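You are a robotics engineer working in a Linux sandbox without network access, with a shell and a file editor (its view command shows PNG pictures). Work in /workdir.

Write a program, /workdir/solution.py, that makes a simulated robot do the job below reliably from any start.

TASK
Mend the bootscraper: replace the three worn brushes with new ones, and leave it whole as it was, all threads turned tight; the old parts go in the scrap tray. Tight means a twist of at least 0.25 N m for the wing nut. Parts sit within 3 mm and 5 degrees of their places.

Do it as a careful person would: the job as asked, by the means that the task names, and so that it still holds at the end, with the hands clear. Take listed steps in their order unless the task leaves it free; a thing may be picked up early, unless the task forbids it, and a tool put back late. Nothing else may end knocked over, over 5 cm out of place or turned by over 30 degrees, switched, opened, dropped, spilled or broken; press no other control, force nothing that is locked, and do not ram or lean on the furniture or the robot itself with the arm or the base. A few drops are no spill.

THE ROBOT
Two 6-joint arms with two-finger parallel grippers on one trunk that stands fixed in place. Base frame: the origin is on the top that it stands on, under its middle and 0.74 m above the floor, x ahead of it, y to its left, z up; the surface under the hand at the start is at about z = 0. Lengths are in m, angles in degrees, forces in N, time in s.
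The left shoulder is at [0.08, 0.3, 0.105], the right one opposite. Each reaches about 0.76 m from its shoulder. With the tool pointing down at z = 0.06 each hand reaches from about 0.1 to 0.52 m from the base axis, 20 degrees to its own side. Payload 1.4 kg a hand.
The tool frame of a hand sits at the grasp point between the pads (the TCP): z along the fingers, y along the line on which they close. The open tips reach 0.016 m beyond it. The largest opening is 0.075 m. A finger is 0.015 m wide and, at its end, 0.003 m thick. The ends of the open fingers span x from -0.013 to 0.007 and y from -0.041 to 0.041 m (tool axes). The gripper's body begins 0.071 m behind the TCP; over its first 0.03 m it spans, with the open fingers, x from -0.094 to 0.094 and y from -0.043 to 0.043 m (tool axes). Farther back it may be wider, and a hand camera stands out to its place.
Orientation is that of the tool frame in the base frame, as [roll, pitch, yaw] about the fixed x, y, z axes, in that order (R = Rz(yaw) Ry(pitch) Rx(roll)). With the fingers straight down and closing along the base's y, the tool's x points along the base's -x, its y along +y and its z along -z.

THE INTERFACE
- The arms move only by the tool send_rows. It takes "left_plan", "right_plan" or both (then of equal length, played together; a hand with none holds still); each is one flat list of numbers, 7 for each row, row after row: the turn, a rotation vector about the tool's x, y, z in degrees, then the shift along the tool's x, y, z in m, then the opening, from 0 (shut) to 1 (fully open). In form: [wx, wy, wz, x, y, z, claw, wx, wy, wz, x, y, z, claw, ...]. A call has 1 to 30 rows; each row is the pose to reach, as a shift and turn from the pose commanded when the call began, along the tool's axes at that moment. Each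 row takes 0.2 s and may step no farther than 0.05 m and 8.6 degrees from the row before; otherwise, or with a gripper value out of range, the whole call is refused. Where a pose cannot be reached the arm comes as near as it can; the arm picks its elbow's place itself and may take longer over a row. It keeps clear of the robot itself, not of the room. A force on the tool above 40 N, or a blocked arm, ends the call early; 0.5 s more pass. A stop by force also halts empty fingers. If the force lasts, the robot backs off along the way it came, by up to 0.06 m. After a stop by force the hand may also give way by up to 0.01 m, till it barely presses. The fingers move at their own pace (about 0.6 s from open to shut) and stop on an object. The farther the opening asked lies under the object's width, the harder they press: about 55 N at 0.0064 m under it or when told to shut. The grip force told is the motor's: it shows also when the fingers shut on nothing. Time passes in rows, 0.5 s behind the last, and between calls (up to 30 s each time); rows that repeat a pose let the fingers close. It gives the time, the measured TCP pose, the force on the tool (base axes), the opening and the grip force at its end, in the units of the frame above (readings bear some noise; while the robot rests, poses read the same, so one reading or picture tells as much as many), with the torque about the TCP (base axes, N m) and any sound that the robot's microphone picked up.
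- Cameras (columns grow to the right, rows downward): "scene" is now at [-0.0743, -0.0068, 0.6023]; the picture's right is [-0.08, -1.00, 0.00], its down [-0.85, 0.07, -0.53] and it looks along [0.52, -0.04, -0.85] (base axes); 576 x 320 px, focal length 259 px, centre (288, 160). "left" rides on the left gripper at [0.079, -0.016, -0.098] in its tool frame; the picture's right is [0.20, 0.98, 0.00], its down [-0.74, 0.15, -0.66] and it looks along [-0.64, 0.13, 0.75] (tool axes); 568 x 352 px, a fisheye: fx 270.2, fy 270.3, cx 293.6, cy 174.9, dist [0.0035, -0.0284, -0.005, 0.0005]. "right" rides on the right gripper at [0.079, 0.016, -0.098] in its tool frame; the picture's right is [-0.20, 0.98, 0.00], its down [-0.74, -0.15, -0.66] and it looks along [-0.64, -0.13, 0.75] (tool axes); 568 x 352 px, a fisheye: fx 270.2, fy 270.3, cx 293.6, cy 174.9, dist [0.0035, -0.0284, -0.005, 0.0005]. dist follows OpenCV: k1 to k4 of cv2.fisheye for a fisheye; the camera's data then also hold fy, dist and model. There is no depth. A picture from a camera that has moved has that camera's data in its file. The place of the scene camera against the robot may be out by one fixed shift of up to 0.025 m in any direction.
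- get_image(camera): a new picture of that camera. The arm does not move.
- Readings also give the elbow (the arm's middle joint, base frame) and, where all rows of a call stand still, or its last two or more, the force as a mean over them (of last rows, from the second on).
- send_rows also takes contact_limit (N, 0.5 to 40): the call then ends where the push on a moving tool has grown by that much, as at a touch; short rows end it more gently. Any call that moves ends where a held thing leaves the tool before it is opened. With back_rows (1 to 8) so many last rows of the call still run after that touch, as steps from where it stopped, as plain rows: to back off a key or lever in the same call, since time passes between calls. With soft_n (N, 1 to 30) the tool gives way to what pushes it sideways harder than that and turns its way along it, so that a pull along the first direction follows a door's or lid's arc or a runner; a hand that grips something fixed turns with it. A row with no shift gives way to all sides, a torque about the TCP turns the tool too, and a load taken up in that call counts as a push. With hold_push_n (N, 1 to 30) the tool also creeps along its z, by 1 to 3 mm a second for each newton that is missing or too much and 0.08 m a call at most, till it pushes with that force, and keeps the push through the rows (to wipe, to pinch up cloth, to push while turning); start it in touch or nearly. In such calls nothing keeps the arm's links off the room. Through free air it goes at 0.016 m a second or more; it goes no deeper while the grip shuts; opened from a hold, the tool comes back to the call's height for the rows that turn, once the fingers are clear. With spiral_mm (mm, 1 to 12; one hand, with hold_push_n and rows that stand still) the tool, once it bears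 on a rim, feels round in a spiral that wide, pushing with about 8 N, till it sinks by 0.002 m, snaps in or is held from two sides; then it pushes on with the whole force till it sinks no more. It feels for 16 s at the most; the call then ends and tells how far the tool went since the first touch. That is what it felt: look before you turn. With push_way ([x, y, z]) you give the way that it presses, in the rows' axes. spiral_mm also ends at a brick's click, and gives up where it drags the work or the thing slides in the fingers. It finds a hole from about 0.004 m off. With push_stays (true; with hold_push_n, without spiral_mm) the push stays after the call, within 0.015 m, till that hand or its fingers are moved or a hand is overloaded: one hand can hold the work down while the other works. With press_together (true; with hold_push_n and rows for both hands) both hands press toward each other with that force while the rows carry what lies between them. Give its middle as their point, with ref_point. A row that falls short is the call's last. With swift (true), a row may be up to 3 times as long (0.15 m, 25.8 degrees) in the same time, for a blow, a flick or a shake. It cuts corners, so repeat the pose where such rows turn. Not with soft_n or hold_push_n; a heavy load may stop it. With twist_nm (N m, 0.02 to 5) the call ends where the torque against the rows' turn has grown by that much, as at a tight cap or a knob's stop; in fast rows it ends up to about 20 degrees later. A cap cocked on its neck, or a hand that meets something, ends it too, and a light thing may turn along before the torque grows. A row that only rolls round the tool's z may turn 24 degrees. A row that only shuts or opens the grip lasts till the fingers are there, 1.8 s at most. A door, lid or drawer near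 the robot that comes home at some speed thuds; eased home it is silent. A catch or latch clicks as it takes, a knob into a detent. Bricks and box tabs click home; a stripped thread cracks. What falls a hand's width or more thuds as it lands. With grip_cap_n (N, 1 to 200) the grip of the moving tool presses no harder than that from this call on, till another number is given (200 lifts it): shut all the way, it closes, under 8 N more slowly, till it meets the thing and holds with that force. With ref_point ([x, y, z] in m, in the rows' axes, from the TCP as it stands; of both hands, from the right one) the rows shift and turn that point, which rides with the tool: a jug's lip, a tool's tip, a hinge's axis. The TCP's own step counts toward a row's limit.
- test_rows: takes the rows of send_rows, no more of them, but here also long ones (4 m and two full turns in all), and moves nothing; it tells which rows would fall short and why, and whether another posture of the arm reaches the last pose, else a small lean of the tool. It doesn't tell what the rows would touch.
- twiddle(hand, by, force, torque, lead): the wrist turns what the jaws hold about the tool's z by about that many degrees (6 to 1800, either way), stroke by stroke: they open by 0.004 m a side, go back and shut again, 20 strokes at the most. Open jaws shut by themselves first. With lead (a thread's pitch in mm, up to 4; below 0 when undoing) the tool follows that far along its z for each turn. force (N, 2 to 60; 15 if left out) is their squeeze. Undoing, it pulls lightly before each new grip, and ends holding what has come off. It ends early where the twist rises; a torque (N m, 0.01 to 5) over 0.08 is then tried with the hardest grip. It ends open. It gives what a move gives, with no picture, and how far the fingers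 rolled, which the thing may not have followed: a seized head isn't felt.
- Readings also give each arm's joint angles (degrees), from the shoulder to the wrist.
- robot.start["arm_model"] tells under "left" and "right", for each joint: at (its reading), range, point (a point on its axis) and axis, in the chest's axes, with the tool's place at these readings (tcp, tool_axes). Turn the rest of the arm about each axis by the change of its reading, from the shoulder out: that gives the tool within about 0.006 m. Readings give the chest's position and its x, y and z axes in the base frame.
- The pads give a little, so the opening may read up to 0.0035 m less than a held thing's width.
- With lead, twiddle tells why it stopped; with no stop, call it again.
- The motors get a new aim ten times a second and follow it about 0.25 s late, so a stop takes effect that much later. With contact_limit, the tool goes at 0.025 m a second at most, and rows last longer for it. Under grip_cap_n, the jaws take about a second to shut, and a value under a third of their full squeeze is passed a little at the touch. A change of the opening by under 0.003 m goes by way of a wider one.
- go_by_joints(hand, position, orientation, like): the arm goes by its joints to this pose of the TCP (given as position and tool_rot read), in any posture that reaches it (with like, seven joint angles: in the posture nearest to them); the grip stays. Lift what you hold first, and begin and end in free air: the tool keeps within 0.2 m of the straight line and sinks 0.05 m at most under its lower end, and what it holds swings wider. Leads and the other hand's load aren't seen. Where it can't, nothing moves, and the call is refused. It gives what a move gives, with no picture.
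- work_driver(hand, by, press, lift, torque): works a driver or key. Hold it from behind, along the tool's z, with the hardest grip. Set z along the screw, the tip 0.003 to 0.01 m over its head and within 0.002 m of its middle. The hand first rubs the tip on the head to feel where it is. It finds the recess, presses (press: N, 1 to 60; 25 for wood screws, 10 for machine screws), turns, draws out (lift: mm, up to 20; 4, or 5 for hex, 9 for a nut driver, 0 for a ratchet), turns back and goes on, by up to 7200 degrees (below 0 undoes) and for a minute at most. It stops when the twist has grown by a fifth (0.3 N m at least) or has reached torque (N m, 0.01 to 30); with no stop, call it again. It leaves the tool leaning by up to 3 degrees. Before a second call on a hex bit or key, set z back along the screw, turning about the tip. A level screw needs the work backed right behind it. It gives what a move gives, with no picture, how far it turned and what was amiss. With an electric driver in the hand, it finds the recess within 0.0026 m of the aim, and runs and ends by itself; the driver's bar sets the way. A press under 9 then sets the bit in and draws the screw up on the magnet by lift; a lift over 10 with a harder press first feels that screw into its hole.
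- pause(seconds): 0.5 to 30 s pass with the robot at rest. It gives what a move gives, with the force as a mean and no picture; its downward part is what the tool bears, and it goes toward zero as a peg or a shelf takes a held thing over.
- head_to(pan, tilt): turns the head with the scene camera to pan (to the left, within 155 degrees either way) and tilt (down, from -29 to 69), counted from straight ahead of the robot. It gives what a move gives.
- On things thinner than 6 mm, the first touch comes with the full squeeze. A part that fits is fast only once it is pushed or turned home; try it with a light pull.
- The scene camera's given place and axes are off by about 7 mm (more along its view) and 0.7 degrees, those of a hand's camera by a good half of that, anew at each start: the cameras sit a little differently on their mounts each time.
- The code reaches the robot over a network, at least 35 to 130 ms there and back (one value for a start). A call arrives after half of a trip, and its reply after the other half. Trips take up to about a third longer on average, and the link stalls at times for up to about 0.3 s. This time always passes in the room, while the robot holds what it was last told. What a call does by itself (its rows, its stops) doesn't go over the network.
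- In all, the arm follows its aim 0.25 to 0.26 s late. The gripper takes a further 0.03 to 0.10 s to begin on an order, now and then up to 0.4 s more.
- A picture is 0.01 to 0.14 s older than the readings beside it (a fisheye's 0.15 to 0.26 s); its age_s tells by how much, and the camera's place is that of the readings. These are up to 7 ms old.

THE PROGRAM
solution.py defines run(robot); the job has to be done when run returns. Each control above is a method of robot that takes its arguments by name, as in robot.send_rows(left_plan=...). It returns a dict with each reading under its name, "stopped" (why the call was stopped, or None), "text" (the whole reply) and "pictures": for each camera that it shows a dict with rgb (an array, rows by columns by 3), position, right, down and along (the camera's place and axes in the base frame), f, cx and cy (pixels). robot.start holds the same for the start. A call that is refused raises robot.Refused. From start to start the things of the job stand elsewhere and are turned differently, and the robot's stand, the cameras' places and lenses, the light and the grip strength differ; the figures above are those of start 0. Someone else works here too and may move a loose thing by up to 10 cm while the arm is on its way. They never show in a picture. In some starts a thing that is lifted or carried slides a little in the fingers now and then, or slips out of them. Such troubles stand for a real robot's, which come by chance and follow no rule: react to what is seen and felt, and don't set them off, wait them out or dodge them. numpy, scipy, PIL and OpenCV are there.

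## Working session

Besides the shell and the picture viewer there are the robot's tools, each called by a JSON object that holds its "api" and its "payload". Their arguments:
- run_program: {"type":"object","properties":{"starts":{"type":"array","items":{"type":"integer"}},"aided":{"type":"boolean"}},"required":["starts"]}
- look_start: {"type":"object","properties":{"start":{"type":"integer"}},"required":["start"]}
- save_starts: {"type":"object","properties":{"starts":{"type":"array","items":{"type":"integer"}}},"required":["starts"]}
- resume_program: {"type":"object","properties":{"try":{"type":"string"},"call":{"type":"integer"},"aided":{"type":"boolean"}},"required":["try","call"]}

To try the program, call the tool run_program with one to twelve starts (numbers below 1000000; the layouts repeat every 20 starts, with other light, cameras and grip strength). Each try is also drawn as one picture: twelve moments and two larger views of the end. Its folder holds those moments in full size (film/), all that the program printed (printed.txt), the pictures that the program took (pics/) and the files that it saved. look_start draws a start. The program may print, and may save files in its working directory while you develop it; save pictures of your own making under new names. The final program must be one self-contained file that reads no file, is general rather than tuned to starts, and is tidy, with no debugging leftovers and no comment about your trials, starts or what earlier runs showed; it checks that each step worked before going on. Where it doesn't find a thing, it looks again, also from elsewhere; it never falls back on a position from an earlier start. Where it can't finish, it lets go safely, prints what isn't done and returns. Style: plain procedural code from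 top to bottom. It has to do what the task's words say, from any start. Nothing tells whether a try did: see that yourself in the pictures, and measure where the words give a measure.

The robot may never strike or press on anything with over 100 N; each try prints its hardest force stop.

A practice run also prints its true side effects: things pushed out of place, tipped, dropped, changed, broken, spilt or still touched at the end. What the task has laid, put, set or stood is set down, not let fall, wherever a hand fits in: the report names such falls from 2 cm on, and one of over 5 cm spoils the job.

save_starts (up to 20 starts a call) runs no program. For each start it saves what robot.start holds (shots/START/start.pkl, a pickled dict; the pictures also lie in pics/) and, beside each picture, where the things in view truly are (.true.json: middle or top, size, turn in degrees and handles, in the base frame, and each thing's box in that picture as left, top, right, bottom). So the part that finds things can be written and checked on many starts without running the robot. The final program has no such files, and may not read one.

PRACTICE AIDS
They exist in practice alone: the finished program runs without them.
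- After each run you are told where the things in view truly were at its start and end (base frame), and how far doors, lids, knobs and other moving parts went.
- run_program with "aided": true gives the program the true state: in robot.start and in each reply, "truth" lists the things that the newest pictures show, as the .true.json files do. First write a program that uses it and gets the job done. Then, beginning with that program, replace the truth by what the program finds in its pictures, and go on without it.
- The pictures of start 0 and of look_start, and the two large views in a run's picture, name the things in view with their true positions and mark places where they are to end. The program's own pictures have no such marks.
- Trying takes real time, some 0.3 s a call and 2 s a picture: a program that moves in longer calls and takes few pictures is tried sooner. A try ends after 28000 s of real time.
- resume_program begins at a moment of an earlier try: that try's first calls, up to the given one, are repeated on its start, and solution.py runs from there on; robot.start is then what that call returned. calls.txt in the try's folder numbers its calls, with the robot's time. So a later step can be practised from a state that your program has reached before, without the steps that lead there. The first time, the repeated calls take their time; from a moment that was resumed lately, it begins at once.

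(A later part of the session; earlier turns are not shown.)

```bash
cd /workdir/dev && ls -la . old/v3 && wc -l *.py && cat build.sh
```

```text
.:
total 5652
drwxr-xr-x 3 agent agent    4096 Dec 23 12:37 .
drwxr-xr-x 7 agent agent    4096 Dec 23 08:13 ..
-rw-r--r-- 1 agent agent     320 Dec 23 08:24 V.npy
-rw-r--r-- 1 agent agent    1846 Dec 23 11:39 a_geom.py
-rw-r--r-- 1 agent agent   16281 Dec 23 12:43 b_vision.py
-rwxr-xr-x 1 agent agent     211 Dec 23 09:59 build.sh
-rw-r--r-- 1 agent agent    3546 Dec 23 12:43 c_arm.py
-rw-r--r-- 1 agent agent    3417 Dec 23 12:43 c_parts.py
-rw-r--r-- 1 agent agent    9443 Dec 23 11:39 d_track.py
-rw-r--r-- 1 agent agent    1522 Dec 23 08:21 dims.py
-rw-r--r-- 1 agent agent    9452 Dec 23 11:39 e_move.py
-rw-r--r-- 1 agent agent    7404 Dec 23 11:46 f_find.py
-rw-r--r-- 1 agent agent 2996180 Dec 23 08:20 fits.pkl
-rw-r--r-- 1 agent agent 2442788 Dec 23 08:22 fits2.pkl
-rw-r--r-- 1 agent agent    9870 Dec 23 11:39 g_handle.py
-rw-r--r-- 1 agent agent    5604 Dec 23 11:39 h_job.py
-rw-r--r-- 1 agent agent    2027 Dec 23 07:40 kin.py
-rw-r--r-- 1 agent agent    5777 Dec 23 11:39 mock.py
-rw-r--r-- 1 agent agent     814 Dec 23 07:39 mont.py
drwxr-xr-x 5 agent agent    4096 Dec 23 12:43 old
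-rw-r--r-- 1 agent agent    1346 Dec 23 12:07 ov.py
-rw-r--r-- 1 agent agent     887 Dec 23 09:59 replay.py
-rw-r--r-- 1 agent agent   70108 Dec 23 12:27 sol.py
-rw-r--r-- 1 agent agent     259 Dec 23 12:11 t_b2.py
-rw-r--r-- 1 agent agent     130 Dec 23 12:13 t_b3.py
-rw-r--r-- 1 agent agent    4247 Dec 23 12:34 t_ba.py
-rw-r--r-- 1 agent agent    1046 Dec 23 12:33 t_ba_collect.py
-rw-r--r-- 1 agent agent    3627 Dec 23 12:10 t_batch.py
-rw-r--r-- 1 agent agent    2717 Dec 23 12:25 t_cal.py
-rw-r--r-- 1 agent agent     592 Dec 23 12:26 t_cal2.py
-rw-r--r-- 1 agent agent     369 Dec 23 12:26 t_cal3.py
-rw-r--r-- 1 agent agent    1856 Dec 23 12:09 t_collect.py
-rw-r--r-- 1 agent agent     364 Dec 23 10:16 t_dbg.py
-rw-r--r-- 1 agent agent     265 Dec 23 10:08 t_ends.py
-rw-r--r-- 1 agent agent    1230 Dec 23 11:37 t_hole.py
-rw-r--r-- 1 agent agent    1021 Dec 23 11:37 t_load.py
-rw-r--r-- 1 agent agent    1769 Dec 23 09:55 t_nut.py
-rw-r--r-- 1 agent agent     906 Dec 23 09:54 t_nutcrop.py
-rw-r--r-- 1 agent agent     592 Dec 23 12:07 t_rail.py
-rw-r--r-- 1 agent agent     775 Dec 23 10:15 t_survey.py
-rw-r--r-- 1 agent agent     741 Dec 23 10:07 t_table.py
-rw-r--r-- 1 agent agent     736 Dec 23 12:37 t_tuft.py
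-rw-r--r-- 1 agent agent    1414 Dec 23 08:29 view.py
-rw-r--r-- 1 agent agent    1935 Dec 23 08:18 vis0.py
-rw-r--r-- 1 agent agent    7930 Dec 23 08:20 vis1.py
-rw-r--r-- 1 agent agent    1792 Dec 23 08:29 x1.py
-rw-r--r-- 1 agent agent    2011 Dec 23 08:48 x2.py
-rw-r--r-- 1 agent agent    3459 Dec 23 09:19 x3.py
-rw-r--r-- 1 agent agent    2534 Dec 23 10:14 x4.py
-rw-r--r-- 1 agent agent      30 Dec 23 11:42 x5.py
-rw-r--r-- 1 agent agent    1734 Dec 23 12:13 x6.py
-rw-r--r-- 1 agent agent    1599 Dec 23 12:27 x7.py
-rw-r--r-- 1 agent agent      33 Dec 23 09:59 x_none.py
-rw-r--r-- 1 agent agent    4665 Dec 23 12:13 z_debug.py

old/v3:
total 96
drwxr-xr-x 2 agent agent  4096 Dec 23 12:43 .
drwxr-xr-x 5 agent agent  4096 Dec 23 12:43 ..
-rw-r--r-- 1 agent agent  1846 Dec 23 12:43 a_geom.py
-rw-r--r-- 1 agent agent 14365 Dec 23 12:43 b_vision.py
-rw-r--r-- 1 agent agent  2672 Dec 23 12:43 c_arm.py
-rw-r--r-- 1 agent agent  3188 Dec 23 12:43 c_parts.py
-rw-r--r-- 1 agent agent  9443 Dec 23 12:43 d_track.py
-rw-r--r-- 1 agent agent  9452 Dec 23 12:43 e_move.py
-rw-r--r-- 1 agent agent  7404 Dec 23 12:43 f_find.py
-rw-r--r-- 1 agent agent  9870 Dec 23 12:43 g_handle.py
-rw-r--r-- 1 agent agent  5604 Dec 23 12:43 h_job.py
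-rw-r--r-- 1 agent agent  4665 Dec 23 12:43 z_debug.py
    83 a_geom.py
   311 b_vision.py
    81 c_arm.py
    42 c_parts.py
   202 d_track.py
    23 dims.py
   208 e_move.py
   137 f_find.py
   224 g_handle.py
   128 h_job.py
    42 kin.py
    75 mock.py
    16 mont.py
    21 ov.py
    19 replay.py
  1471 sol.py
     4 t_b2.py
     3 t_b3.py
    51 t_ba.py
    11 t_ba_collect.py
    58 t_batch.py
    41 t_cal.py
     9 t_cal2.py
     6 t_cal3.py
    31 t_collect.py
     9 t_dbg.py
     4 t_ends.py
    20 t_hole.py
    14 t_load.py
    22 t_nut.py
    14 t_nutcrop.py
     9 t_rail.py
    17 t_survey.py
     9 t_table.py
    11 t_tuft.py
    21 view.py
    46 vis0.py
   139 vis1.py
    25 x1.py
    33 x2.py
    49 x3.py
    37 x4.py
     1 x5.py
    30 x6.py
    24 x7.py
     1 x_none.py
    75 z_debug.py
  3907 total
#!/bin/bash
cd /workdir/dev; cat a_geom.py b_vision.py c_parts.py c_arm.py d_track.py e_move.py f_find.py g_handle.py h_job.py "$@" z_debug.py > ../solution.py; cp ../solution.py sol.py; python3 -c "import sol"
```

```bash
cd /workdir/dev && cat a_geom.py b_vision.py
```

```text
import cv2
import numpy as np
from scipy.spatial.transform import Rotation
from scipy.special import expit

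inv = np.linalg.inv
norm = np.linalg.norm
rad = np.radians


class Trouble(Exception):
    """A step went wrong and may be tried again."""


class Missing(Exception):
    """The job cannot go on."""


# ---------------------------------------------------------------- geometry

def rot(vector):
    return cv2.Rodrigues(np.asarray(vector, float))[0]


def rotvec(R):
    return Rotation.from_matrix(R).as_rotvec()


def pose(R=np.eye(3), p=(0, 0, 0)):
    T = np.eye(4)
    T[:3, :3], T[:3, 3] = R, p
    return T


def shift(x=0.0, y=0.0, z=0.0):
    return pose(p=(x, y, z))


def turn(x=0.0, y=0.0, z=0.0):
    return pose(rot(rad([x, y, z])))


def pose_from(position, angles):
    return shift(*position) @ turn(z=angles[2]) @ turn(y=angles[1]) @ turn(x=angles[0])


def apply(T, points):
    return np.asarray(points, float) @ T[:3, :3].T + T[:3, 3]


def nudge(six):
    return pose(rot(six[3:]), six[:3])


def unnudge(T):
    return np.r_[T[:3, 3], rotvec(T[:3, :3])]


def cross_matrix(v):
    return np.array([[0, -v[2], v[1]], [v[2], 0, -v[0]], [-v[1], v[0], 0]])


def wrap(degrees, period=360):
    return (degrees + period / 2) % period - period / 2


def heading(T):
    return np.degrees(np.arctan2(T[1, 0], T[0, 0]))


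def down(x=0.0, y=0.0, z=0.0, yaw=0.0, lean=0.0):
    """Tool pose with the fingers down; they lean towards yaw, away from the camera."""
    return shift(x, y, z) @ turn(z=yaw) @ turn(y=180 - lean)


def blend(A, B, t):
    return pose(A[:3, :3] @ rot(t * rotvec(A[:3, :3].T @ B[:3, :3])), A[:3, 3] + t * (B[:3, 3] - A[:3, 3]))


def apart(A, B):
    """Distance in m and angle in degrees between two poses."""
    return norm(A[:3, 3] - B[:3, 3]), np.degrees(norm(rotvec(A[:3, :3].T @ B[:3, :3])))


# ---------------------------------------------------------------- pictures

TABLE, GREY, WOOD, BLUE, GREEN, TUFTS, RED, DARK, WORN, UNKNOWN = range(10)


def pixels(pic, X):
    """Points in the camera's frame to pixels."""
    r = np.hypot(X[:, 0], X[:, 1]) + 1e-12
    if "dist" in pic:
        th = np.arctan2(r, X[:, 2])
        s = th * np.polyval([*pic["dist"][::-1], 1], th * th) / r
    else:
        s = 1 / np.maximum(X[:, 2], 1e-3)
    return np.c_[pic["cx"] + pic["f"] * s * X[:, 0], pic["cy"] + pic.get("fy", pic["f"]) * s * X[:, 1]]


def rays(pic, uv):
    """Pixels to unit directions in the camera's frame."""
    x = (uv[:, 0] - pic["cx"]) / pic["f"]
    y = (uv[:, 1] - pic["cy"]) / pic.get("fy", pic["f"])
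    r = np.hypot(x, y) + 1e-12
    th = np.arctan(r)
    if "dist" in pic:
        for _ in range(7):
            th = r / np.polyval([*pic["dist"][::-1], 1], th * th)
    return np.c_[np.sin(th) * x / r, np.sin(th) * y / r, np.cos(th)]


def classify(pic):
    """Add soft colour maps to a picture, balanced so that the table is grey."""
    img = cv2.GaussianBlur(pic["rgb"].astype(np.float32), (0, 0), 0.7)
    logs = np.log(img + 6)
    a, b, light = logs[..., 0] - logs[..., 1], logs[..., 2] - logs[..., 1], img.mean(2)
    bright = light > np.percentile(light, 65)
    grey = bright & (np.abs(a + 0.1) < 0.2) & (np.abs(b + 0.04) < 0.12)
    grey = grey if grey.sum() > 500 else bright
    counts, a_bins, b_bins = np.histogram2d(a[grey], b[grey], bins=(70, 60), range=((-0.35, 0.35), (-0.3, 0.3)))
    i, j = np.unravel_index(cv2.GaussianBlur(counts, (0, 0), 2).argmax(), counts.shape)
    a, b, light = a - a_bins[i] - 0.005, b - b_bins[j] - 0.005, light / np.median(light[grey])
    tan, off_tan = 0.45 * a - 0.89 * b, 0.89 * a + 0.45 * b
    maps = {WOOD: expit((tan - 0.17) / 0.035) * expit((0.3 - off_tan) / 0.05) * expit((off_tan + 0.22) / 0.05),
            BLUE: expit((b - 0.27) / 0.05) * expit(-(a + 0.03) / 0.05),
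            GREEN: expit((-a - 0.4) / 0.07) * expit((-b - 0.1) / 0.07),
            RED: expit((a - 0.5) / 0.07) * expit((b + 0.25) / 0.05)}
    plain = np.prod([1 - m for m in maps.values()], 0)
    maps[DARK] = plain * expit((0.58 - light) / 0.06)
    maps[TABLE] = plain - maps[DARK]
    maps[GREY] = expit((0.085 - np.hypot(a, b)) / 0.01)
    maps[WORN] = np.maximum(expit((tan - 0.1) / 0.025) * (1 - maps[RED]) * (1 - maps[GREEN]),
                            plain * expit((0.45 - light) / 0.05))
    maps[TUFTS] = np.log(maps[GREEN] * img[..., 1] + 20)
    pic.update(img=img, hidden=np.zeros(light.shape, bool), maps={k: m.astype(np.float32) for k, m in maps.items()})
    return pic


def sample(image, uv):
    uv = uv.astype(np.float32)
    return cv2.remap(image, uv[..., 0], uv[..., 1], cv2.INTER_LINEAR, borderMode=cv2.BORDER_REPLICATE)


def sample_maps(pic, colours, uv, blur=0):
    values = np.zeros(uv.shape[:2], np.float32)
    for colour in np.unique(colours):
        image = cv2.GaussianBlur(pic["maps"][colour], (0, 0), blur) if blur else pic["maps"][colour]
        values[colours == colour] = sample(image, uv[colours == colour])
    return values


def in_view(pic, X):
    """Which points (camera frame) lie in the picture and not behind the fingers."""
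    uv = pixels(pic, X)
    height, width = pic["hidden"].shape
    ok = (uv[:, 0] > 4) & (uv[:, 0] < width - 5) & (uv[:, 1] > 4) & (uv[:, 1] < height - 5) & (X[:, 2] > 0.005)
    ok[ok] = ~pic["hidden"][uv[ok, 1].astype(int), uv[ok, 0].astype(int)]
    return ok


# ---------------------------------------------------------------- fitting shapes to pictures

def box(x, y, z, colour, radius=0.0):
    """A coloured box. Its edges are matched to pictures if their radius is given."""
    return np.array([min(x), min(y), min(z)]), np.array([max(x), max(y), max(z)]), colour, radius


def moved(T, boxes):
    """Upright boxes around these, once shifted and turned."""
    return [box(*apply(T, cloud([b], 9)).T, b[2], b[3]) for b in boxes]


def cloud(boxes, spacing=0.014):
    """Points all through these boxes."""
    grids = [np.meshgrid(*(np.linspace(a, b, int((b - a) / spacing) + 2) for a, b in zip(*box[:2]))) for box in boxes]
    return np.concatenate([np.stack(grid, -1).reshape(-1, 3) for grid in grids])


def cast(scene, directions):
    """Distance and colour of the first box that each ray from the camera meets."""
    depth, colour = np.full(len(directions), 9.0), np.full(len(directions), TABLE)
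    for T, boxes in scene:
        back = inv(T)
        d = back[:3, :3] @ directions.T
        d[np.abs(d) < 1e-9] = 1e-9
        for low, high, kind, _ in boxes:
            a, b = (low - back[:3, 3])[:, None] / d, (high - back[:3, 3])[:, None] / d
            near, far = np.minimum(a, b).max(0), np.maximum(a, b).min(0)
            hit = (near < far) & (near > 0) & (near < depth)
            depth[hit], colour[hit] = near[hit], kind
    return depth, colour


def edge_normals(pic, T, points, directions):
    along = pixels(pic, apply(T, points + 1e-4 * directions)) - pixels(pic, apply(T, points))
    return along[:, ::-1] * [1, -1] / (norm(along, axis=1)[:, None] + 1e-12)


def in_sight(pic, scene, X):
    distance = norm(X, axis=1)
    return in_view(pic, X) & (cast(scene, X / distance[:, None])[0] > distance - 0.0005)


def outline(pic, T, boxes, others):
    """Visible points on box edges where the colour changes: points, outward normals, inner colour."""
    edges = []
    for low, high, colour, radius in boxes:
        for axis in range(3) if radius else ():
            for first, second in (-1, -1), (-1, 1), (1, -1), (1, 1):
                corner, along = np.roll([0, first, second], axis), np.eye(3)[axis]
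                steps = ticks((high - low)[axis] / 2 - 0.0015, 0.003)[:, None]
                points = (low + high + corner * (high - low)) / 2 + steps * along
                edges.append(np.c_[points, np.tile([*along, *corner, radius, colour], (len(steps), 1))])
    edges, scene = np.concatenate(edges), [(T, boxes), *others]
    edges = edges[in_sight(pic, scene, apply(T, edges[:, :3]))]
    points, along, corners, radii, colours = np.split(edges, [3, 6, 9, 10], 1)
    uv, normals, colours = pixels(pic, apply(T, points)), edge_normals(pic, T, points, along), colours[:, 0].astype(int)
    a, far_a, b, far_b = (cast(scene, rays(pic, uv + k * normals))[1] for k in (-0.4, -3, 0.4, 3))
    flip = b == colours
    normals[flip] *= -1
    ok = (a != b) & (a == far_a) & (b == far_b) & ((a == colours) | flip) & (np.where(flip, a, b) != UNKNOWN)
    out = np.cross(along, points - inv(T)[:3, 3])
    out *= (np.sign((out * corners).sum(1)) / norm(out, axis=1))[:, None]
    return (points + radii * (out - corners))[ok], normals[ok], colours[ok]


TUFT = np.array([0.008, 0.0085, 0])
GAPS = np.array([TUFT * (i, j, 0) + (0, 0, 0.038) for i in range(-8, 9) for j in (-1, 0, 1)])
CELL = np.array([(a, b, 0) for a in np.arange(-2.5, 3) / 6 for b in np.arange(-2.5, 3) / 6])


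def find_gaps(pic, T, scene):
    """Where the dark gaps between a new brush's tufts lie: points, weighted normals, places found, which are clear."""
    X = apply(T, (GAPS[:, None] + CELL * TUFT).reshape(-1, 3))
    seen = in_sight(pic, scene, X).reshape(len(GAPS), -1).all(1)
    light = sample(pic["maps"][TUFTS], pixels(pic, X).reshape(len(GAPS), -1, 2))
    uv, found = pixels(pic, apply(T, GAPS)), []
    for axis in 0, 1:
        step, normals = TUFT * np.eye(3)[axis], edge_normals(pic, T, GAPS, np.eye(3)[1 - axis])
        wave = -light @ np.exp(2j * np.pi * CELL[:, axis]) / len(CELL)
        size = np.abs(((pixels(pic, apply(T, GAPS + step)) - uv) * normals).sum(1))
        places = pixels(pic, apply(T, GAPS + step * np.angle(wave)[:, None] / (2 * np.pi)))
        found.append([v[seen & (size > 7)] for v in (GAPS, normals * np.minimum(14 / size, 1)[:, None], places,
                                                     np.abs(wave) > 0.02)])
    return [np.concatenate(v) for v in zip(*found)]


def find_edges(pic, uv, normals, colours, reach):
    """Where each colour really ends along its normal, and whether such an end was found."""
    steps, rows = np.arange(-reach - 6, reach + 7), np.arange(len(uv))
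    line = uv[:, None] + steps[None, :, None] * normals[:, None]
    share = sample_maps(pic, colours, line)
    fall = sum(share[:, 6 - k:-6 - k] - share[:, 6 + k:-6 + k] for k in (1, 2, 3)) / 3
    best = (fall * (1 - 0.3 * (steps[6:-6] / reach) ** 2)).argmax(1)
    profile = sample(pic["img"], line)[rows[:, None], best[:, None] + np.arange(13)]
    profile = np.einsum("ntk,nk->nt", profile, profile[:, 2:4].mean(1) - profile[:, 9:11].mean(1))
    slope = profile[:, :-2] - profile[:, 2:]
    peak = 3 + slope[:, 3:8].argmax(1)
    before, at, after = slope[rows, peak - 1], slope[rows, peak], slope[rows, peak + 1]
    fine = np.clip(0.5 * (before - after) / np.minimum(before - 2 * at + after, -1e-3), -1, 1)
    found = uv + (best - reach + peak - 5 + fine)[:, None] * normals
    return found, (fall[rows, best] > 0.4) & (sample(pic["hidden"].astype(np.uint8), found[None])[0] == 0)


def slide_outline(pic, uv, normals, colours, reach):
    """Shift and turn an outline in the picture to where it matches best."""
    steps = np.arange(-reach, reach + 1, 3.0)
    shifts = np.array([(a, b) for a in steps for b in steps])
    middle, few, best = uv.mean(0), slice(None, None, len(uv) // 200 + 1), (-9, uv)
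    for angle in rad(np.arange(-6, 7, 2)):
        turned = (uv - middle) @ rot([0, 0, angle])[:2, :2] + middle
        inner, outer = (sample_maps(pic, colours[few], (turned + k * normals)[few, None] + shifts, 2) for k in (-4, 4))
        score = (inner - outer).mean(0) * (1 - 0.15 * (shifts ** 2).sum(1) / reach ** 2)
        if score.max() > best[0]:
            best = score.max(), turned + shifts[score.argmax()]
    return best[1]


def align(pic, T, points, normals, found, prior, prior_info, scale):
    """Robust least squares: bring model points onto the found edges. Returns the pose and its information."""
    for _ in range(5):
        uv = pixels(pic, apply(T, points))
        miss = ((found - uv) * normals).sum(1)
        J = np.stack([((pixels(pic, apply(T @ nudge(1e-5 * e), points)) - uv) * normals).sum(1) / 1e-5
                      for e in np.eye(6)], 1)
        weight = 1 / ((1 + (miss / scale) ** 2) * max(scale, 1.8)) ** 2
        info = J.T @ (J * weight[:, None]) + prior_info
        T = T @ nudge(np.linalg.solve(info, J.T @ (weight * miss) + prior_info @ unnudge(inv(T) @ prior)))
    return T, info


def fit(pic, prior, covariance, shape, gaps=None, start=None):
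    """Fit a pose in the camera's frame to shape(T), the outline, and to gaps(T). Returns pose, covariance, share matched."""
    T, prior_info, rounds = prior if start is None else start, inv(covariance), [(4, 1.5), (3, 1), (3, 1), (3, 1)]
    points, normals, colours = shape(T)
    if len(points) >= 20 and start is None:
        uv, rounds = pixels(pic, apply(T, points)), [(10, 6), (7, 3)] + rounds
        spread = sum((pixels(pic, apply(T @ nudge(e), points)) - uv) ** 2 for e in np.linalg.cholesky(covariance).T)
        spread = np.sqrt(np.median(spread.sum(1)))
        if spread > 4:
            found = slide_outline(pic, uv, normals, colours, min(3 * int(spread), 45))
            T, _ = align(pic, T, np.r_[points, points], np.repeat(np.eye(2), len(points), 0), np.r_[found, found],
                         prior, prior_info, 20)
    for reach, scale in rounds:
        points, normals, colours = shape(T)
        matches = [gaps(T)] if gaps and reach < 5 else []
        if len(points):
            matches.append((points, normals, *find_edges(pic, pixels(pic, apply(T, points)), normals, colours, reach)))
        if sum(len(match[0]) for match in matches) < 20:
            return prior, covariance, 0.0
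        points, normals, found, ok = map(np.concatenate, zip(*matches))
        T, info = align(pic, T, points[ok], normals[ok], found[ok], prior, prior_info, scale)
    miss = ((found - pixels(pic, apply(T, points))) * normals).sum(1)
    good = ok & (np.abs(miss) < 1.5)
    note_fit(pic, T, points, good)  #D
    return T, inv(info), good.mean()


# ---------------------------------------------------------------- searching pictures from above

def overhead(pic, image, xs, ys, z, unseen=0.0):
    """A picture's map laid onto the level plane at height z."""
    x, y = np.meshgrid(xs, ys)
    X = apply(inv(pic["camera"]), np.c_[x.ravel(), y.ravel(), np.full(x.size, z)])
    values = sample(image, pixels(pic, X).reshape(*x.shape, 2))
    return np.where(in_view(pic, X).reshape(x.shape), values, np.float32(unseen))


def ticks(reach, cell):
    return cell * np.arange(-int(reach / cell), int(reach / cell) + 1)


def sweep(image, kernel):
    return cv2.filter2D(image, -1, kernel.astype(np.float32), borderType=cv2.BORDER_CONSTANT)


def spot(pics, marks, period, centre, radius, z, least):
    """Where things with these coloured boxes stand at height z: (score, pose), best first."""
    cell, band = 0.003 + radius / 400, 0.012
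    size = max(norm(np.maximum(-low, high)[:2]) for low, high, _, _ in marks) + band
    xs, ys = centre[0] + ticks(radius + size, cell), centre[1] + ticks(radius + size, cell)
    maps = []
    for low, high, colour, _ in marks:
        colour = np.max([np.minimum(*(overhead(pic, pic["maps"][colour], xs, ys, z + end[2]) for end in (low, high)))
                         for pic in pics], 0)
        bare = np.min([overhead(pic, pic["maps"][TABLE], xs, ys, z + high[2], 9) for pic in pics], 0)
        maps.append((colour, colour - 0.5 * bare * (bare < 2)))
    x, y = np.meshgrid(ticks(size, cell), ticks(size, cell))
    best, yaws = np.zeros((len(ys), len(xs))), np.zeros((len(ys), len(xs)))
    for yaw in range(-period // 2, period // 2, 4):
        local, score, total = apply(turn(z=-yaw), np.stack([x, y, 0 * x], -1))[..., :2], 0, 0
        for (low, high, _, _), (around, inside) in zip(marks, maps):
            outside = np.maximum(low[:2] - local, local - high[:2]).max(-1)
            kernel = np.clip(-outside / cell, -1, 1) * (np.abs(outside) < band)
            score = score + sweep(inside, kernel.clip(0, 1)) + sweep(around, kernel.clip(-1, 0))
            total += kernel.clip(0, 1).sum()
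        yaws[score / total > best] = yaw
        best = np.maximum(best, score / total)
    x, y = np.meshgrid(xs, ys)
    best[np.hypot(x - centre[0], y - centre[1]) > radius] = 0
    found = []
    while best.max() > least:
        i = np.unravel_index(best.argmax(), best.shape)
        found.append((best[i], shift(x[i], y[i], z) @ turn(z=yaws[i])))
        local = apply(inv(found[-1][1]), np.stack([x, y, 0 * x], -1))
        best[(np.abs(local[..., 0]) < size + 0.03) & (np.abs(local[..., 1]) < 0.035)] = 0
    return found


HUB_TOP = 0.012


def spot_nut(pic, centre, radius, z, least):
    """Where upright wing nuts stand, best first: a dark bore in a bright ring, and two wing tips that mirror the sky."""
    cell = 0.0005
    xs, ys = centre[0] + ticks(radius + 0.02, cell), centre[1] + ticks(radius + 0.02, cell)
    logs = np.log(pic["img"] + 6)
    light = overhead(pic, logs[..., 2], xs, ys, z + HUB_TOP)
    x, y = np.meshgrid(ticks(0.008, cell), ticks(0.008, cell))
    r, angle = np.hypot(x, y), np.degrees(np.arctan2(y, x))
    areas = [r < 0.004] + [(np.abs(r - 0.006) < 0.001) & (np.abs(wrap(angle - a)) < 30) for a in range(0, 360, 45)]
    bore, *ring = (sweep(light, area / area.sum()) for area in areas)
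    score = ((np.min(ring, 0) + np.mean(ring, 0)) / 2 - bore) * (sweep(1.0 * (light == 0), r < 0.008) < 0.5)
    x, y = np.meshgrid(xs, ys)
    score[np.hypot(x - centre[0], y - centre[1]) > radius] = 0
    tint, found = cv2.GaussianBlur(logs[..., 2] - logs[..., 1], (0, 0), 2), []
    while score.max() > least and len(found) < 4:
        i = np.unravel_index(score.argmax(), score.shape)
        poses = [shift(x[i], y[i], z) @ turn(z=yaw) for yaw in range(-90, 90, 4)]
        tips = [apply(inv(pic["camera"]) @ T, [(0.0155, 0, 0.021), (-0.0155, 0, 0.021)]) for T in poses]
        found.append((score[i], poses[sample(tint, np.array([pixels(pic, X) for X in tips])).sum(1).argmax()]))
        score[np.hypot(x - x[i], y - y[i]) < 0.02] = 0
    return found
```

```bash
cd /workdir/dev && cat c_parts.py c_arm.py d_track.py
```

```text
# ---------------------------------------------------------------- the parts
# Each part has x along its length, and its origin under its middle or its hole.
# boxes: its shape; marks: what to search for; period: the turn after which it looks the same;
# entry: how far it sinks into its seat; the rest tells how it is held.

STUD_Y, STUD_TOP, SIDE_TOP, PITCH, THREAD = 0.1015, 0.099, 0.086, 0.00125, 0.008
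SOLE_GRIP = dict(period=180, entry=0.014, width=0.04, opening=0.05, weight=1.0, middle=0.0, height=0.0085,
                 leans=(10, 20, 0, 30), offsets=(0, 0.02, -0.02, 0.035, -0.035), hover=0.05)
BASE = dict(kind="base", period=180, marks=[box((-0.105, 0.105), (-0.135, 0.135), (0.007, 0.007), BLUE)],
            boxes=[box((-0.1047, 0.1047), (-0.1347, 0.1347), (0.0017, 0.0077), BLUE, 0.003)]
            + [part for T in (turn(), turn(z=180)) for part in moved(T, [
                box((-0.095, 0.095), (0.115, 0.119), (0.008, 0.036), BLUE, 0.001),
                box((-0.095, 0.095), (0.093, 0.115), (0.008, 0.022), BLUE),
                box((-0.086, 0.086), (0.05, 0.093), (0.008, 0.017), BLUE),
                box((-0.004, 0.004), (STUD_Y - 0.004, STUD_Y + 0.004), (0.008, STUD_TOP), UNKNOWN)])])
TRAY = dict(kind="tray", period=180, marks=[box((-0.11, 0.11), (-0.115, 0.115), (0.002, 0.033), RED)],
            boxes=[box((-0.11, 0.11), (-0.115, 0.115), (0, 0.004), RED, 0.002)]
            + [part for T in (turn(), turn(z=180)) for part in moved(T, [
                box((-0.104, 0.104), (0.112, 0.115), (0, 0.035), RED, 0.001),
                box((0.107, 0.11), (-0.109, 0.109), (0, 0.035), RED, 0.001)])])
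NEW_BRUSH = dict(SOLE_GRIP, kind="new brush", marks=[box((-0.072, 0.072), (-0.017, 0.017), (0.022, 0.036), GREEN)],
                 boxes=[box((-0.092, 0.092), (-0.02, 0.02), (0, 0.014), WOOD, 0.0015),
                        box((-0.073, 0.073), (-0.018, 0.018), (0.014, 0.038), GREEN)])
WORN_BRUSH = dict(SOLE_GRIP, kind="worn brush", marks=[box((-0.085, 0.085), (-0.02, 0.02), (0.01, 0.03), WORN)],
                  boxes=[box((-0.092, 0.092), (-0.02, 0.02), (0, 0.014), WORN, 0.0015),
                         box((-0.076, 0.076), (-0.02, 0.02), (0.014, 0.038), UNKNOWN)])
SIDE_BRUSH = dict(kind="side brush", period=360, entry=STUD_TOP - 0.022, width=0.056, opening=0.075, weight=2.5,
                  middle=-0.016, height=0.035, leans=(15, 20, 25, 30), offsets=(0, -0.02), hover=0.05,
                  marks=[box((-0.088, 0.088), (-0.024, 0.012), (0.064, 0.064), WOOD),
                         box((-0.08, 0.08), (-0.044, -0.024), (0.06, 0.06), DARK)],
                  boxes=[box((-0.088, 0.088), (-0.024, 0.012), (0, 0.064), WOOD, 0.0016),
                         box((-0.08, 0.08), (-0.044, -0.024), (0.024, 0.062), DARK)])
NUT = dict(kind="nut", period=180, entry=STUD_TOP - SIDE_TOP - THREAD, width=0.0165, opening=0.075, weight=0.2,
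           middle=0.0, height=0.009, leans=(10, 15, 20), offsets=(0,), hover=0.03, marks=[],
           boxes=[box((-0.02, 0.02), (-0.012, 0.012), (0, 0.022), UNKNOWN)])

SOLE_SEATS = [shift(x, 0, 0.008) @ turn(z=90) for x in (-0.062, 0, 0.062)]
SIDE_SEATS = {"left": shift(0, STUD_Y, 0.022), "right": shift(0, -STUD_Y, 0.022) @ turn(z=180)}
NUT_SEATS = {"left": shift(0, STUD_Y, SIDE_TOP) @ turn(z=90), "right": shift(0, -STUD_Y, SIDE_TOP) @ turn(z=90)}
TRAY_SEATS = [shift(x, 0, 0.004) @ turn(z=90) for x in (0.065, 0, -0.065)]



# ---------------------------------------------------------------- the arms

SIDE = {"left": 1, "right": -1}
JOINTS = [0, 1, 3, 4, 5, 6]
OPEN = 0.075
BACKLASH = np.array([0.14, 0, 0, 0.03, 0.07, 0.04])          # degrees by which each joint trails its motor
FRICTION = np.array([0.25, 0.49, 0.48, 0.39, 0.37, 0.3])     # degrees by which each motor trails its aim
STIFFNESS = rad([80, 80, 80, 10, 10, 10])                    # N m per degree between aim and motor
GIVE = np.array([0, 0, 0, 0.47, 0.47, 0])                    # degrees per N m between motor and joint


def forward(arm, q):
    """Tool pose and Jacobian at joint angles q."""
    T, lines = arm["chest"], []
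    for axis, point, angle in zip(arm["axes"], arm["points"], rad(q - arm["at"])):
        lines.append((T[:3, :3] @ axis, apply(T, point)))
        R = rot(axis * angle)
        T = T @ pose(R, point - R @ point)
    T = T @ arm["tool"]
    return T, np.array([[*(cross_matrix(a) @ (T[:3, 3] - p)), *a] for a, p in lines]).T


def inverse(arm, T, q=None):
    """Joint angles for a tool pose (near q, if given), and the degrees left to the nearest joint limit."""
    if q is None:
        out = bearing(arm, T)
        q = np.array([out * arm["axes"][0][2], 25, 76, 79, 90, wrap(heading(T @ turn(y=180)) - out) * arm["axes"][5][2]])
    for _ in range(30):
        now, J = forward(arm, q)
        miss = np.r_[T[:3, 3] - now[:3, 3], rotvec(T[:3, :3] @ now[:3, :3].T)]
        if np.abs(miss).max() < 2e-5:
            return q, min((q - arm["range"][:, 0]).min(), (arm["range"][:, 1] - q).min())
        step = np.linalg.solve(J.T @ J + 1e-5 * np.eye(6), J.T @ miss)
        q = q + np.degrees(step * min(1, 0.4 / np.abs(step).max()))
    return q, -99.0


def bearing(arm, T):
    """The direction from the shoulder to T, in degrees."""
    x, y = T[:2, 3] - arm["points"][0][:2]
    return np.degrees(np.arctan2(y, x))


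def reach(arm, T):
    """The level distance from the shoulder to T."""
    return norm(T[:2, 3] - arm["points"][0][:2])


def sag(arm, q):
    """The degrees by which the hand's weight bends the wrist beyond its motors."""
    T, J = forward(arm, q)
    weight = np.array([0, 0, -9.0])
    return GIVE * (J.T @ np.r_[weight, np.cross(-0.1 * T[:3, 2], weight)])


def new_arm(start, name):
    model = start["arm_model"][name]
    arm = {key: np.array(model[source], float)[JOINTS]
           for key, source in (("axes", "axis"), ("points", "point"), ("at", "at"), ("range", "range"))}
    arm["axes"] /= norm(arm["axes"], axis=1)[:, None]
    u, _, vt = np.linalg.svd(np.array(model["tool_axes"]).T)
    arm.update(name=name, side=SIDE[name], tool=pose(u @ vt, model["tcp"]), chest=shift(*start["chest position"]))
    arm.update(motors=arm["at"], slack=np.zeros(6))
    take_readings(arm, start)
    arm.update(aim=arm["motors"], sent=arm["read"], opening=arm["gap"])
    return arm


def take_readings(arm, reply):
    name = arm["name"]
    arm["told"] = [[float(v) for v in reply[name + key]] for key in ("_position", "_tool_rot", "_joint angles")]
    arm["read"] = pose_from(*arm["told"][:2])
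    motors = inverse(arm, arm["read"], np.array(arm["told"][2])[JOINTS])[0]
    arm.update(motors=motors, slack=np.clip(arm["slack"] + arm["motors"] - motors, -BACKLASH, BACKLASH))
    arm["q"] = motors + arm["slack"] + sag(arm, motors)
    arm["gap"] = reply[name + "_finger_gap"]
    arm["squeeze"] = reply[name + "_gripper_force"]
    arm["force"] = np.array(reply[name + "_ft_force"])
    arm["moment"] = np.array(reply[name + "_moment"])



# ---------------------------------------------------------------- what is where
# One Kalman filter holds the errors of both arms and of the scene camera, and the places (x, y, yaw) of the things.
# For each arm: joint offsets, play in the joints, a fixed shift, and the camera's place on its mount.

OFFSETS, PLAY, SHIFT, CAMERA, SCENE = slice(0, 6), slice(6, 12), slice(12, 15), slice(15, 21), np.arange(42, 48)
PLAY_SD = np.array([0.12, 0.08, 0.08, 0.12, 0.25, 0.15])
ARM_SD = np.r_[0.6, 0.5, 0.7, 3, 2.5, 3, PLAY_SD, 0.011, 0.005, 0.004, [0.0035] * 3, [0.004] * 3]
SCENE_SD = np.r_[[0.016] * 3, [0.008] * 3]
SIGHT_SD = np.r_[[0.00015] * 3, [0.0012] * 3]
MOUNT = {"left": pose(rot([-0.5998, -0.4878, 1.3035]), [0.0786, -0.0162, -0.0973]),
         "right": pose(rot([-0.5153, -0.6327, 1.6894]), [0.0786, 0.0162, -0.0973])}

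# A finger in mm, measured from its pad: two hulls around it, and the edges that the camera sees against the table.
FINGER_HULLS = [[(-8, 0, 16), (8, 0, 16), (8, 3, 16), (-8, 3, 16), (8, 8, -12), (8, 0, -12), (-28, 0, -12)],
                [(8, 8, -12), (8, 0, -12), (-28, 0, -12), (8, 26, -55), (12, 26, -72), (9, 0, -72), (-52, 0, -47),
                 (-40, 28, -63)]]
FINGER_EDGES = [([(-4.0, 0, 15.9), (-14.1, 0, 5.5), (-40.7, 0, -31.6)], [(7, 1.5, 18.8), (7, 7.1, -11.9), (7, 21.8, -47.3)]),
                ([(-4.1, 0, 17.1), (-15.4, 0, 7.1), (-36.6, 0, -34.1)], [(7, 1.0, 21.1), (7, 7.1, -12.4), (7, 23.0, -50.3)])]

S = {}


def begin(robot):
    S.update(robot=robot, things={}, x=np.zeros(48), P=np.diag(np.r_[ARM_SD, ARM_SD, SCENE_SD] ** 2))
    S["arms"] = {name: new_arm(robot.start, name) for name in SIDE}
    for k, arm in enumerate(S["arms"].values()):
        arm.update(index=np.arange(21 * k, 21 * k + 21), load=None, home=False)


def mount(arm, x=None):
    return MOUNT[arm["name"]] @ nudge((S["x"] if x is None else x)[arm["index"]][CAMERA])


def tool(arm, x=None, q=None):
    """Where the tool really is."""
    errors = (S["x"] if x is None else x)[arm["index"]]
    return shift(*errors[SHIFT]) @ forward(arm, (arm["q"] if q is None else q) + errors[OFFSETS] + errors[PLAY])[0]


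def eye(pic, x=None):
    """Where the camera really was when it took this picture."""
    x = S["x"] if x is None else x
    if pic["arm"]:
        return tool(pic["arm"], x, pic["q"]) @ mount(pic["arm"], x)
    return shift(*x[SCENE[:3]]) @ pic["given"] @ pose(rot(x[SCENE[3:]]))


def joints_for(arm, T, near=None):
    """The joint readings at which the tool is really at T, and the degrees left to the nearest limit."""
    errors = S["x"][arm["index"]]
    q, margin = inverse(arm, shift(*-errors[SHIFT]) @ T, near)
    q = q - errors[OFFSETS] - errors[PLAY]
    return q, min((q - arm["range"][:, 0]).min(), (arm["range"][:, 1] - q).min()) if margin > -99 else margin


def enter(name, kind, host=None, seat=None):
    """Enter a thing. Its host is the thing that it sits on, or the hand that holds it, or None; seat is its pose there."""
    S["things"][name] = dict(kind, name=name, index=len(S["x"]) + np.arange(3), host=host, seat=seat, z=0.0)
    S["x"], S["P"] = np.pad(S["x"], (0, 3)), np.pad(S["P"], (0, 3))


def put(name, T, sd, sd_yaw):
    """Note that a thing stands by itself at T, known to within sd (m) and sd_yaw (degrees)."""
    S["things"][name].update(host=None, z=T[2, 3])
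    i = S["things"][name]["index"]
    S["x"][i] = T[0, 3], T[1, 3], heading(T)
    S["P"][i, :] = S["P"][:, i] = 0
    doubt(name, sd, sd_yaw)


def doubt(name, sd, sd_yaw):
    i = S["things"][name]["index"]
    S["P"][i, i] += np.square([sd, sd, sd_yaw])


def place(name, x=None):
    thing = S["things"][name]
    if thing["host"] in SIDE:
        return tool(S["arms"][thing["host"]], x) @ thing["seat"]
    if thing["host"]:
        return place(thing["host"], x) @ thing["seat"]
    px, py, yaw = (S["x"] if x is None else x)[thing["index"]]
    return shift(px, py, thing["z"]) @ turn(z=yaw)


def hosted(host):
    return [name for name, thing in S["things"].items() if thing["host"] == host]


def assembly(name, key="boxes"):
    """The boxes or marks of a thing and of all that sits on it."""
    parts = [S["things"][part] for part in hosted(name)]
    return S["things"][name][key] + [(*b[:3], b[3] and part["period"] == 360)
                                     for part in parts for b in moved(part["seat"], part[key])]


def observe(model, index, match, least):
    """Match model(state), a pose in the camera's frame, to a picture; if it fits, update the filter."""
    prior, H = model(S["x"]), np.zeros((6, len(S["x"])))
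    for i in index:
        x = S["x"].copy()
        x[i] += 1e-4
        H[:, i] = unnudge(inv(prior) @ model(x)) / 1e-4
    covariance = H @ S["P"] @ H.T + np.diag(SIGHT_SD ** 2)
    T, after, share = match(prior, covariance)
    change, info = unnudge(inv(prior) @ T), inv(covariance)
    surprise = change @ info @ change
    log("   fit %.2f surprise %.1f" % (share, surprise), (1000 * change[:3]).round(1), np.degrees(change[3:]).round(1))  #D
    if share < least or surprise > 60:
        return False
    gain = S["P"] @ H.T @ info
    S["x"] = S["x"] + gain @ change
    S["P"] = S["P"] - gain @ (covariance - after) @ gain.T
    return True


def finger_points(hull, opening, side):
    corners = (np.array(hull) / 1000 + [0, opening / 2, 0]) * [1, side, 1]
    return np.concatenate([(t * corners[:, None] + (1 - t) * corners).reshape(-1, 3) for t in (0.25, 0.5)])


def scene_photo(pic=None):
    pic = classify(dict(pic or S["robot"].get_image(camera="scene")["pictures"]["scene"]))
    u, _, vt = np.linalg.svd(np.c_[pic["right"], pic["down"], pic["along"]])
    pic.update(arm=None, index=SCENE, given=pose(u @ vt, pic["position"]))
    pic["camera"] = eye(pic)
    note_photo(pic)  #D
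    return pic


def masked(arm, pic, opening):
    """A picture from this hand's camera, with the hand itself masked out."""
    hidden = np.zeros(pic["rgb"].shape[:2], np.uint8)
    for side in -1, 1:
        for hull in FINGER_HULLS:
            uv = pixels(pic, apply(inv(mount(arm)), finger_points(hull, opening, side)))
            cv2.fillConvexPoly(hidden, cv2.convexHull(np.round(uv).astype(np.int32)), 1)
    hidden[292:, 120:480] = 1
    v, u = np.indices(hidden.shape)
    hidden[np.hypot(u - pic["cx"], v - pic["cy"]) > 272] = 1
    return dict(pic, arm=arm, index=arm["index"], q=arm["q"], camera=tool(arm) @ mount(arm),
                hidden=cv2.dilate(hidden, cv2.getStructuringElement(cv2.MORPH_ELLIPSE, (11, 11))) > 0)


def photo(arm):
    pic = masked(arm, classify(dict(S["robot"].get_image(camera=arm["name"])["pictures"][arm["name"]])), arm["gap"])
    note_photo(pic)  #D
    return pic


def see_fingers(pic):
    """Find the camera's place on the hand from the outline of the open fingers."""
    arm, pic = pic["arm"], dict(pic, hidden=np.zeros_like(pic["hidden"]))
    points, directions = [], []
    for side, (pad_edge, back_edge) in zip((arm["side"], -arm["side"]), FINGER_EDGES):
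        for edge, counts, outward in (pad_edge, (4, 25), -side), (back_edge, (14, 18), side):
            corners = (np.array(edge) / 1000 + [0, arm["gap"] / 2, 0]) * [1, side, 1]
            for a, b, count in zip(corners, corners[1:], counts):
                points += [a + t * (b - a) for t in np.linspace(0, 1, count + 2)[1:-1]]
                directions += [outward * (b - a)] * count
    points, directions = np.array(points), np.array(directions)

    def shape(T):
        return points, edge_normals(pic, T, points, directions), np.full(len(points), DARK)

    return observe(lambda x: inv(mount(arm, x)), arm["index"][CAMERA], lambda *prior: fit(pic, *prior, shape), 0.7)


def shape_of(pic, name):
    """A function from a thing's pose in the camera's frame to its outline, with all else in the way."""
    back, arm = inv(eye(pic)), pic["arm"]
    others = [(back @ place(other), assembly(other)) for other in hosted(None) if other != name]
    if arm and arm["load"] and arm["load"] is not S["things"][name]:
        others.append((inv(mount(arm)) @ arm["load"]["seat"], arm["load"]["boxes"]))
    return lambda T: outline(pic, T, assembly(name), others)


def see(pic, name, least=0.6):
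    """Find a standing thing in the picture by its outline, near where it is expected."""
    log("  see", name)  #D
    return observe(lambda x: inv(eye(pic, x)) @ place(name, x), np.r_[pic["index"], S["things"][name]["index"]],
                   lambda *prior: fit(pic, *prior, shape_of(pic, name)), least)


def tie(pic, name, sd, sd_yaw):
    """Tie a thing that was just spotted in this picture to the camera that saw it."""
    info = np.diag(np.r_[sd, sd, 1, 1, 1, rad(sd_yaw)] ** -2.0)
    observe(lambda x: inv(eye(pic, x)) @ place(name, x), np.r_[pic["index"], S["things"][name]["index"]],
            lambda prior, covariance: (prior, inv(inv(covariance) + info), 1.0), 1)


def see_load(pic):
    """Measure where the held brush sits in the fingers."""
    arm = pic["arm"]
    prior, sd = inv(mount(arm)) @ arm["load"]["seat"], np.r_[0.005, 0.001, 0.004, 0.012, 0.08, 0.012]
    T, after, share = fit(pic, prior, np.diag(sd ** 2), shape_of(pic, arm["load"]["name"]))
    change = unnudge(inv(prior) @ T)  #D
    log("  load %.2f" % share, (1000 * change[:3]).round(1), np.degrees(change[3:]).round(1), "sd", (1000 * np.sqrt(np.diag(after))[:3]).round(1))  #D
    if share > 0.6:
        arm["load"]["seat"] = mount(arm) @ T
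```

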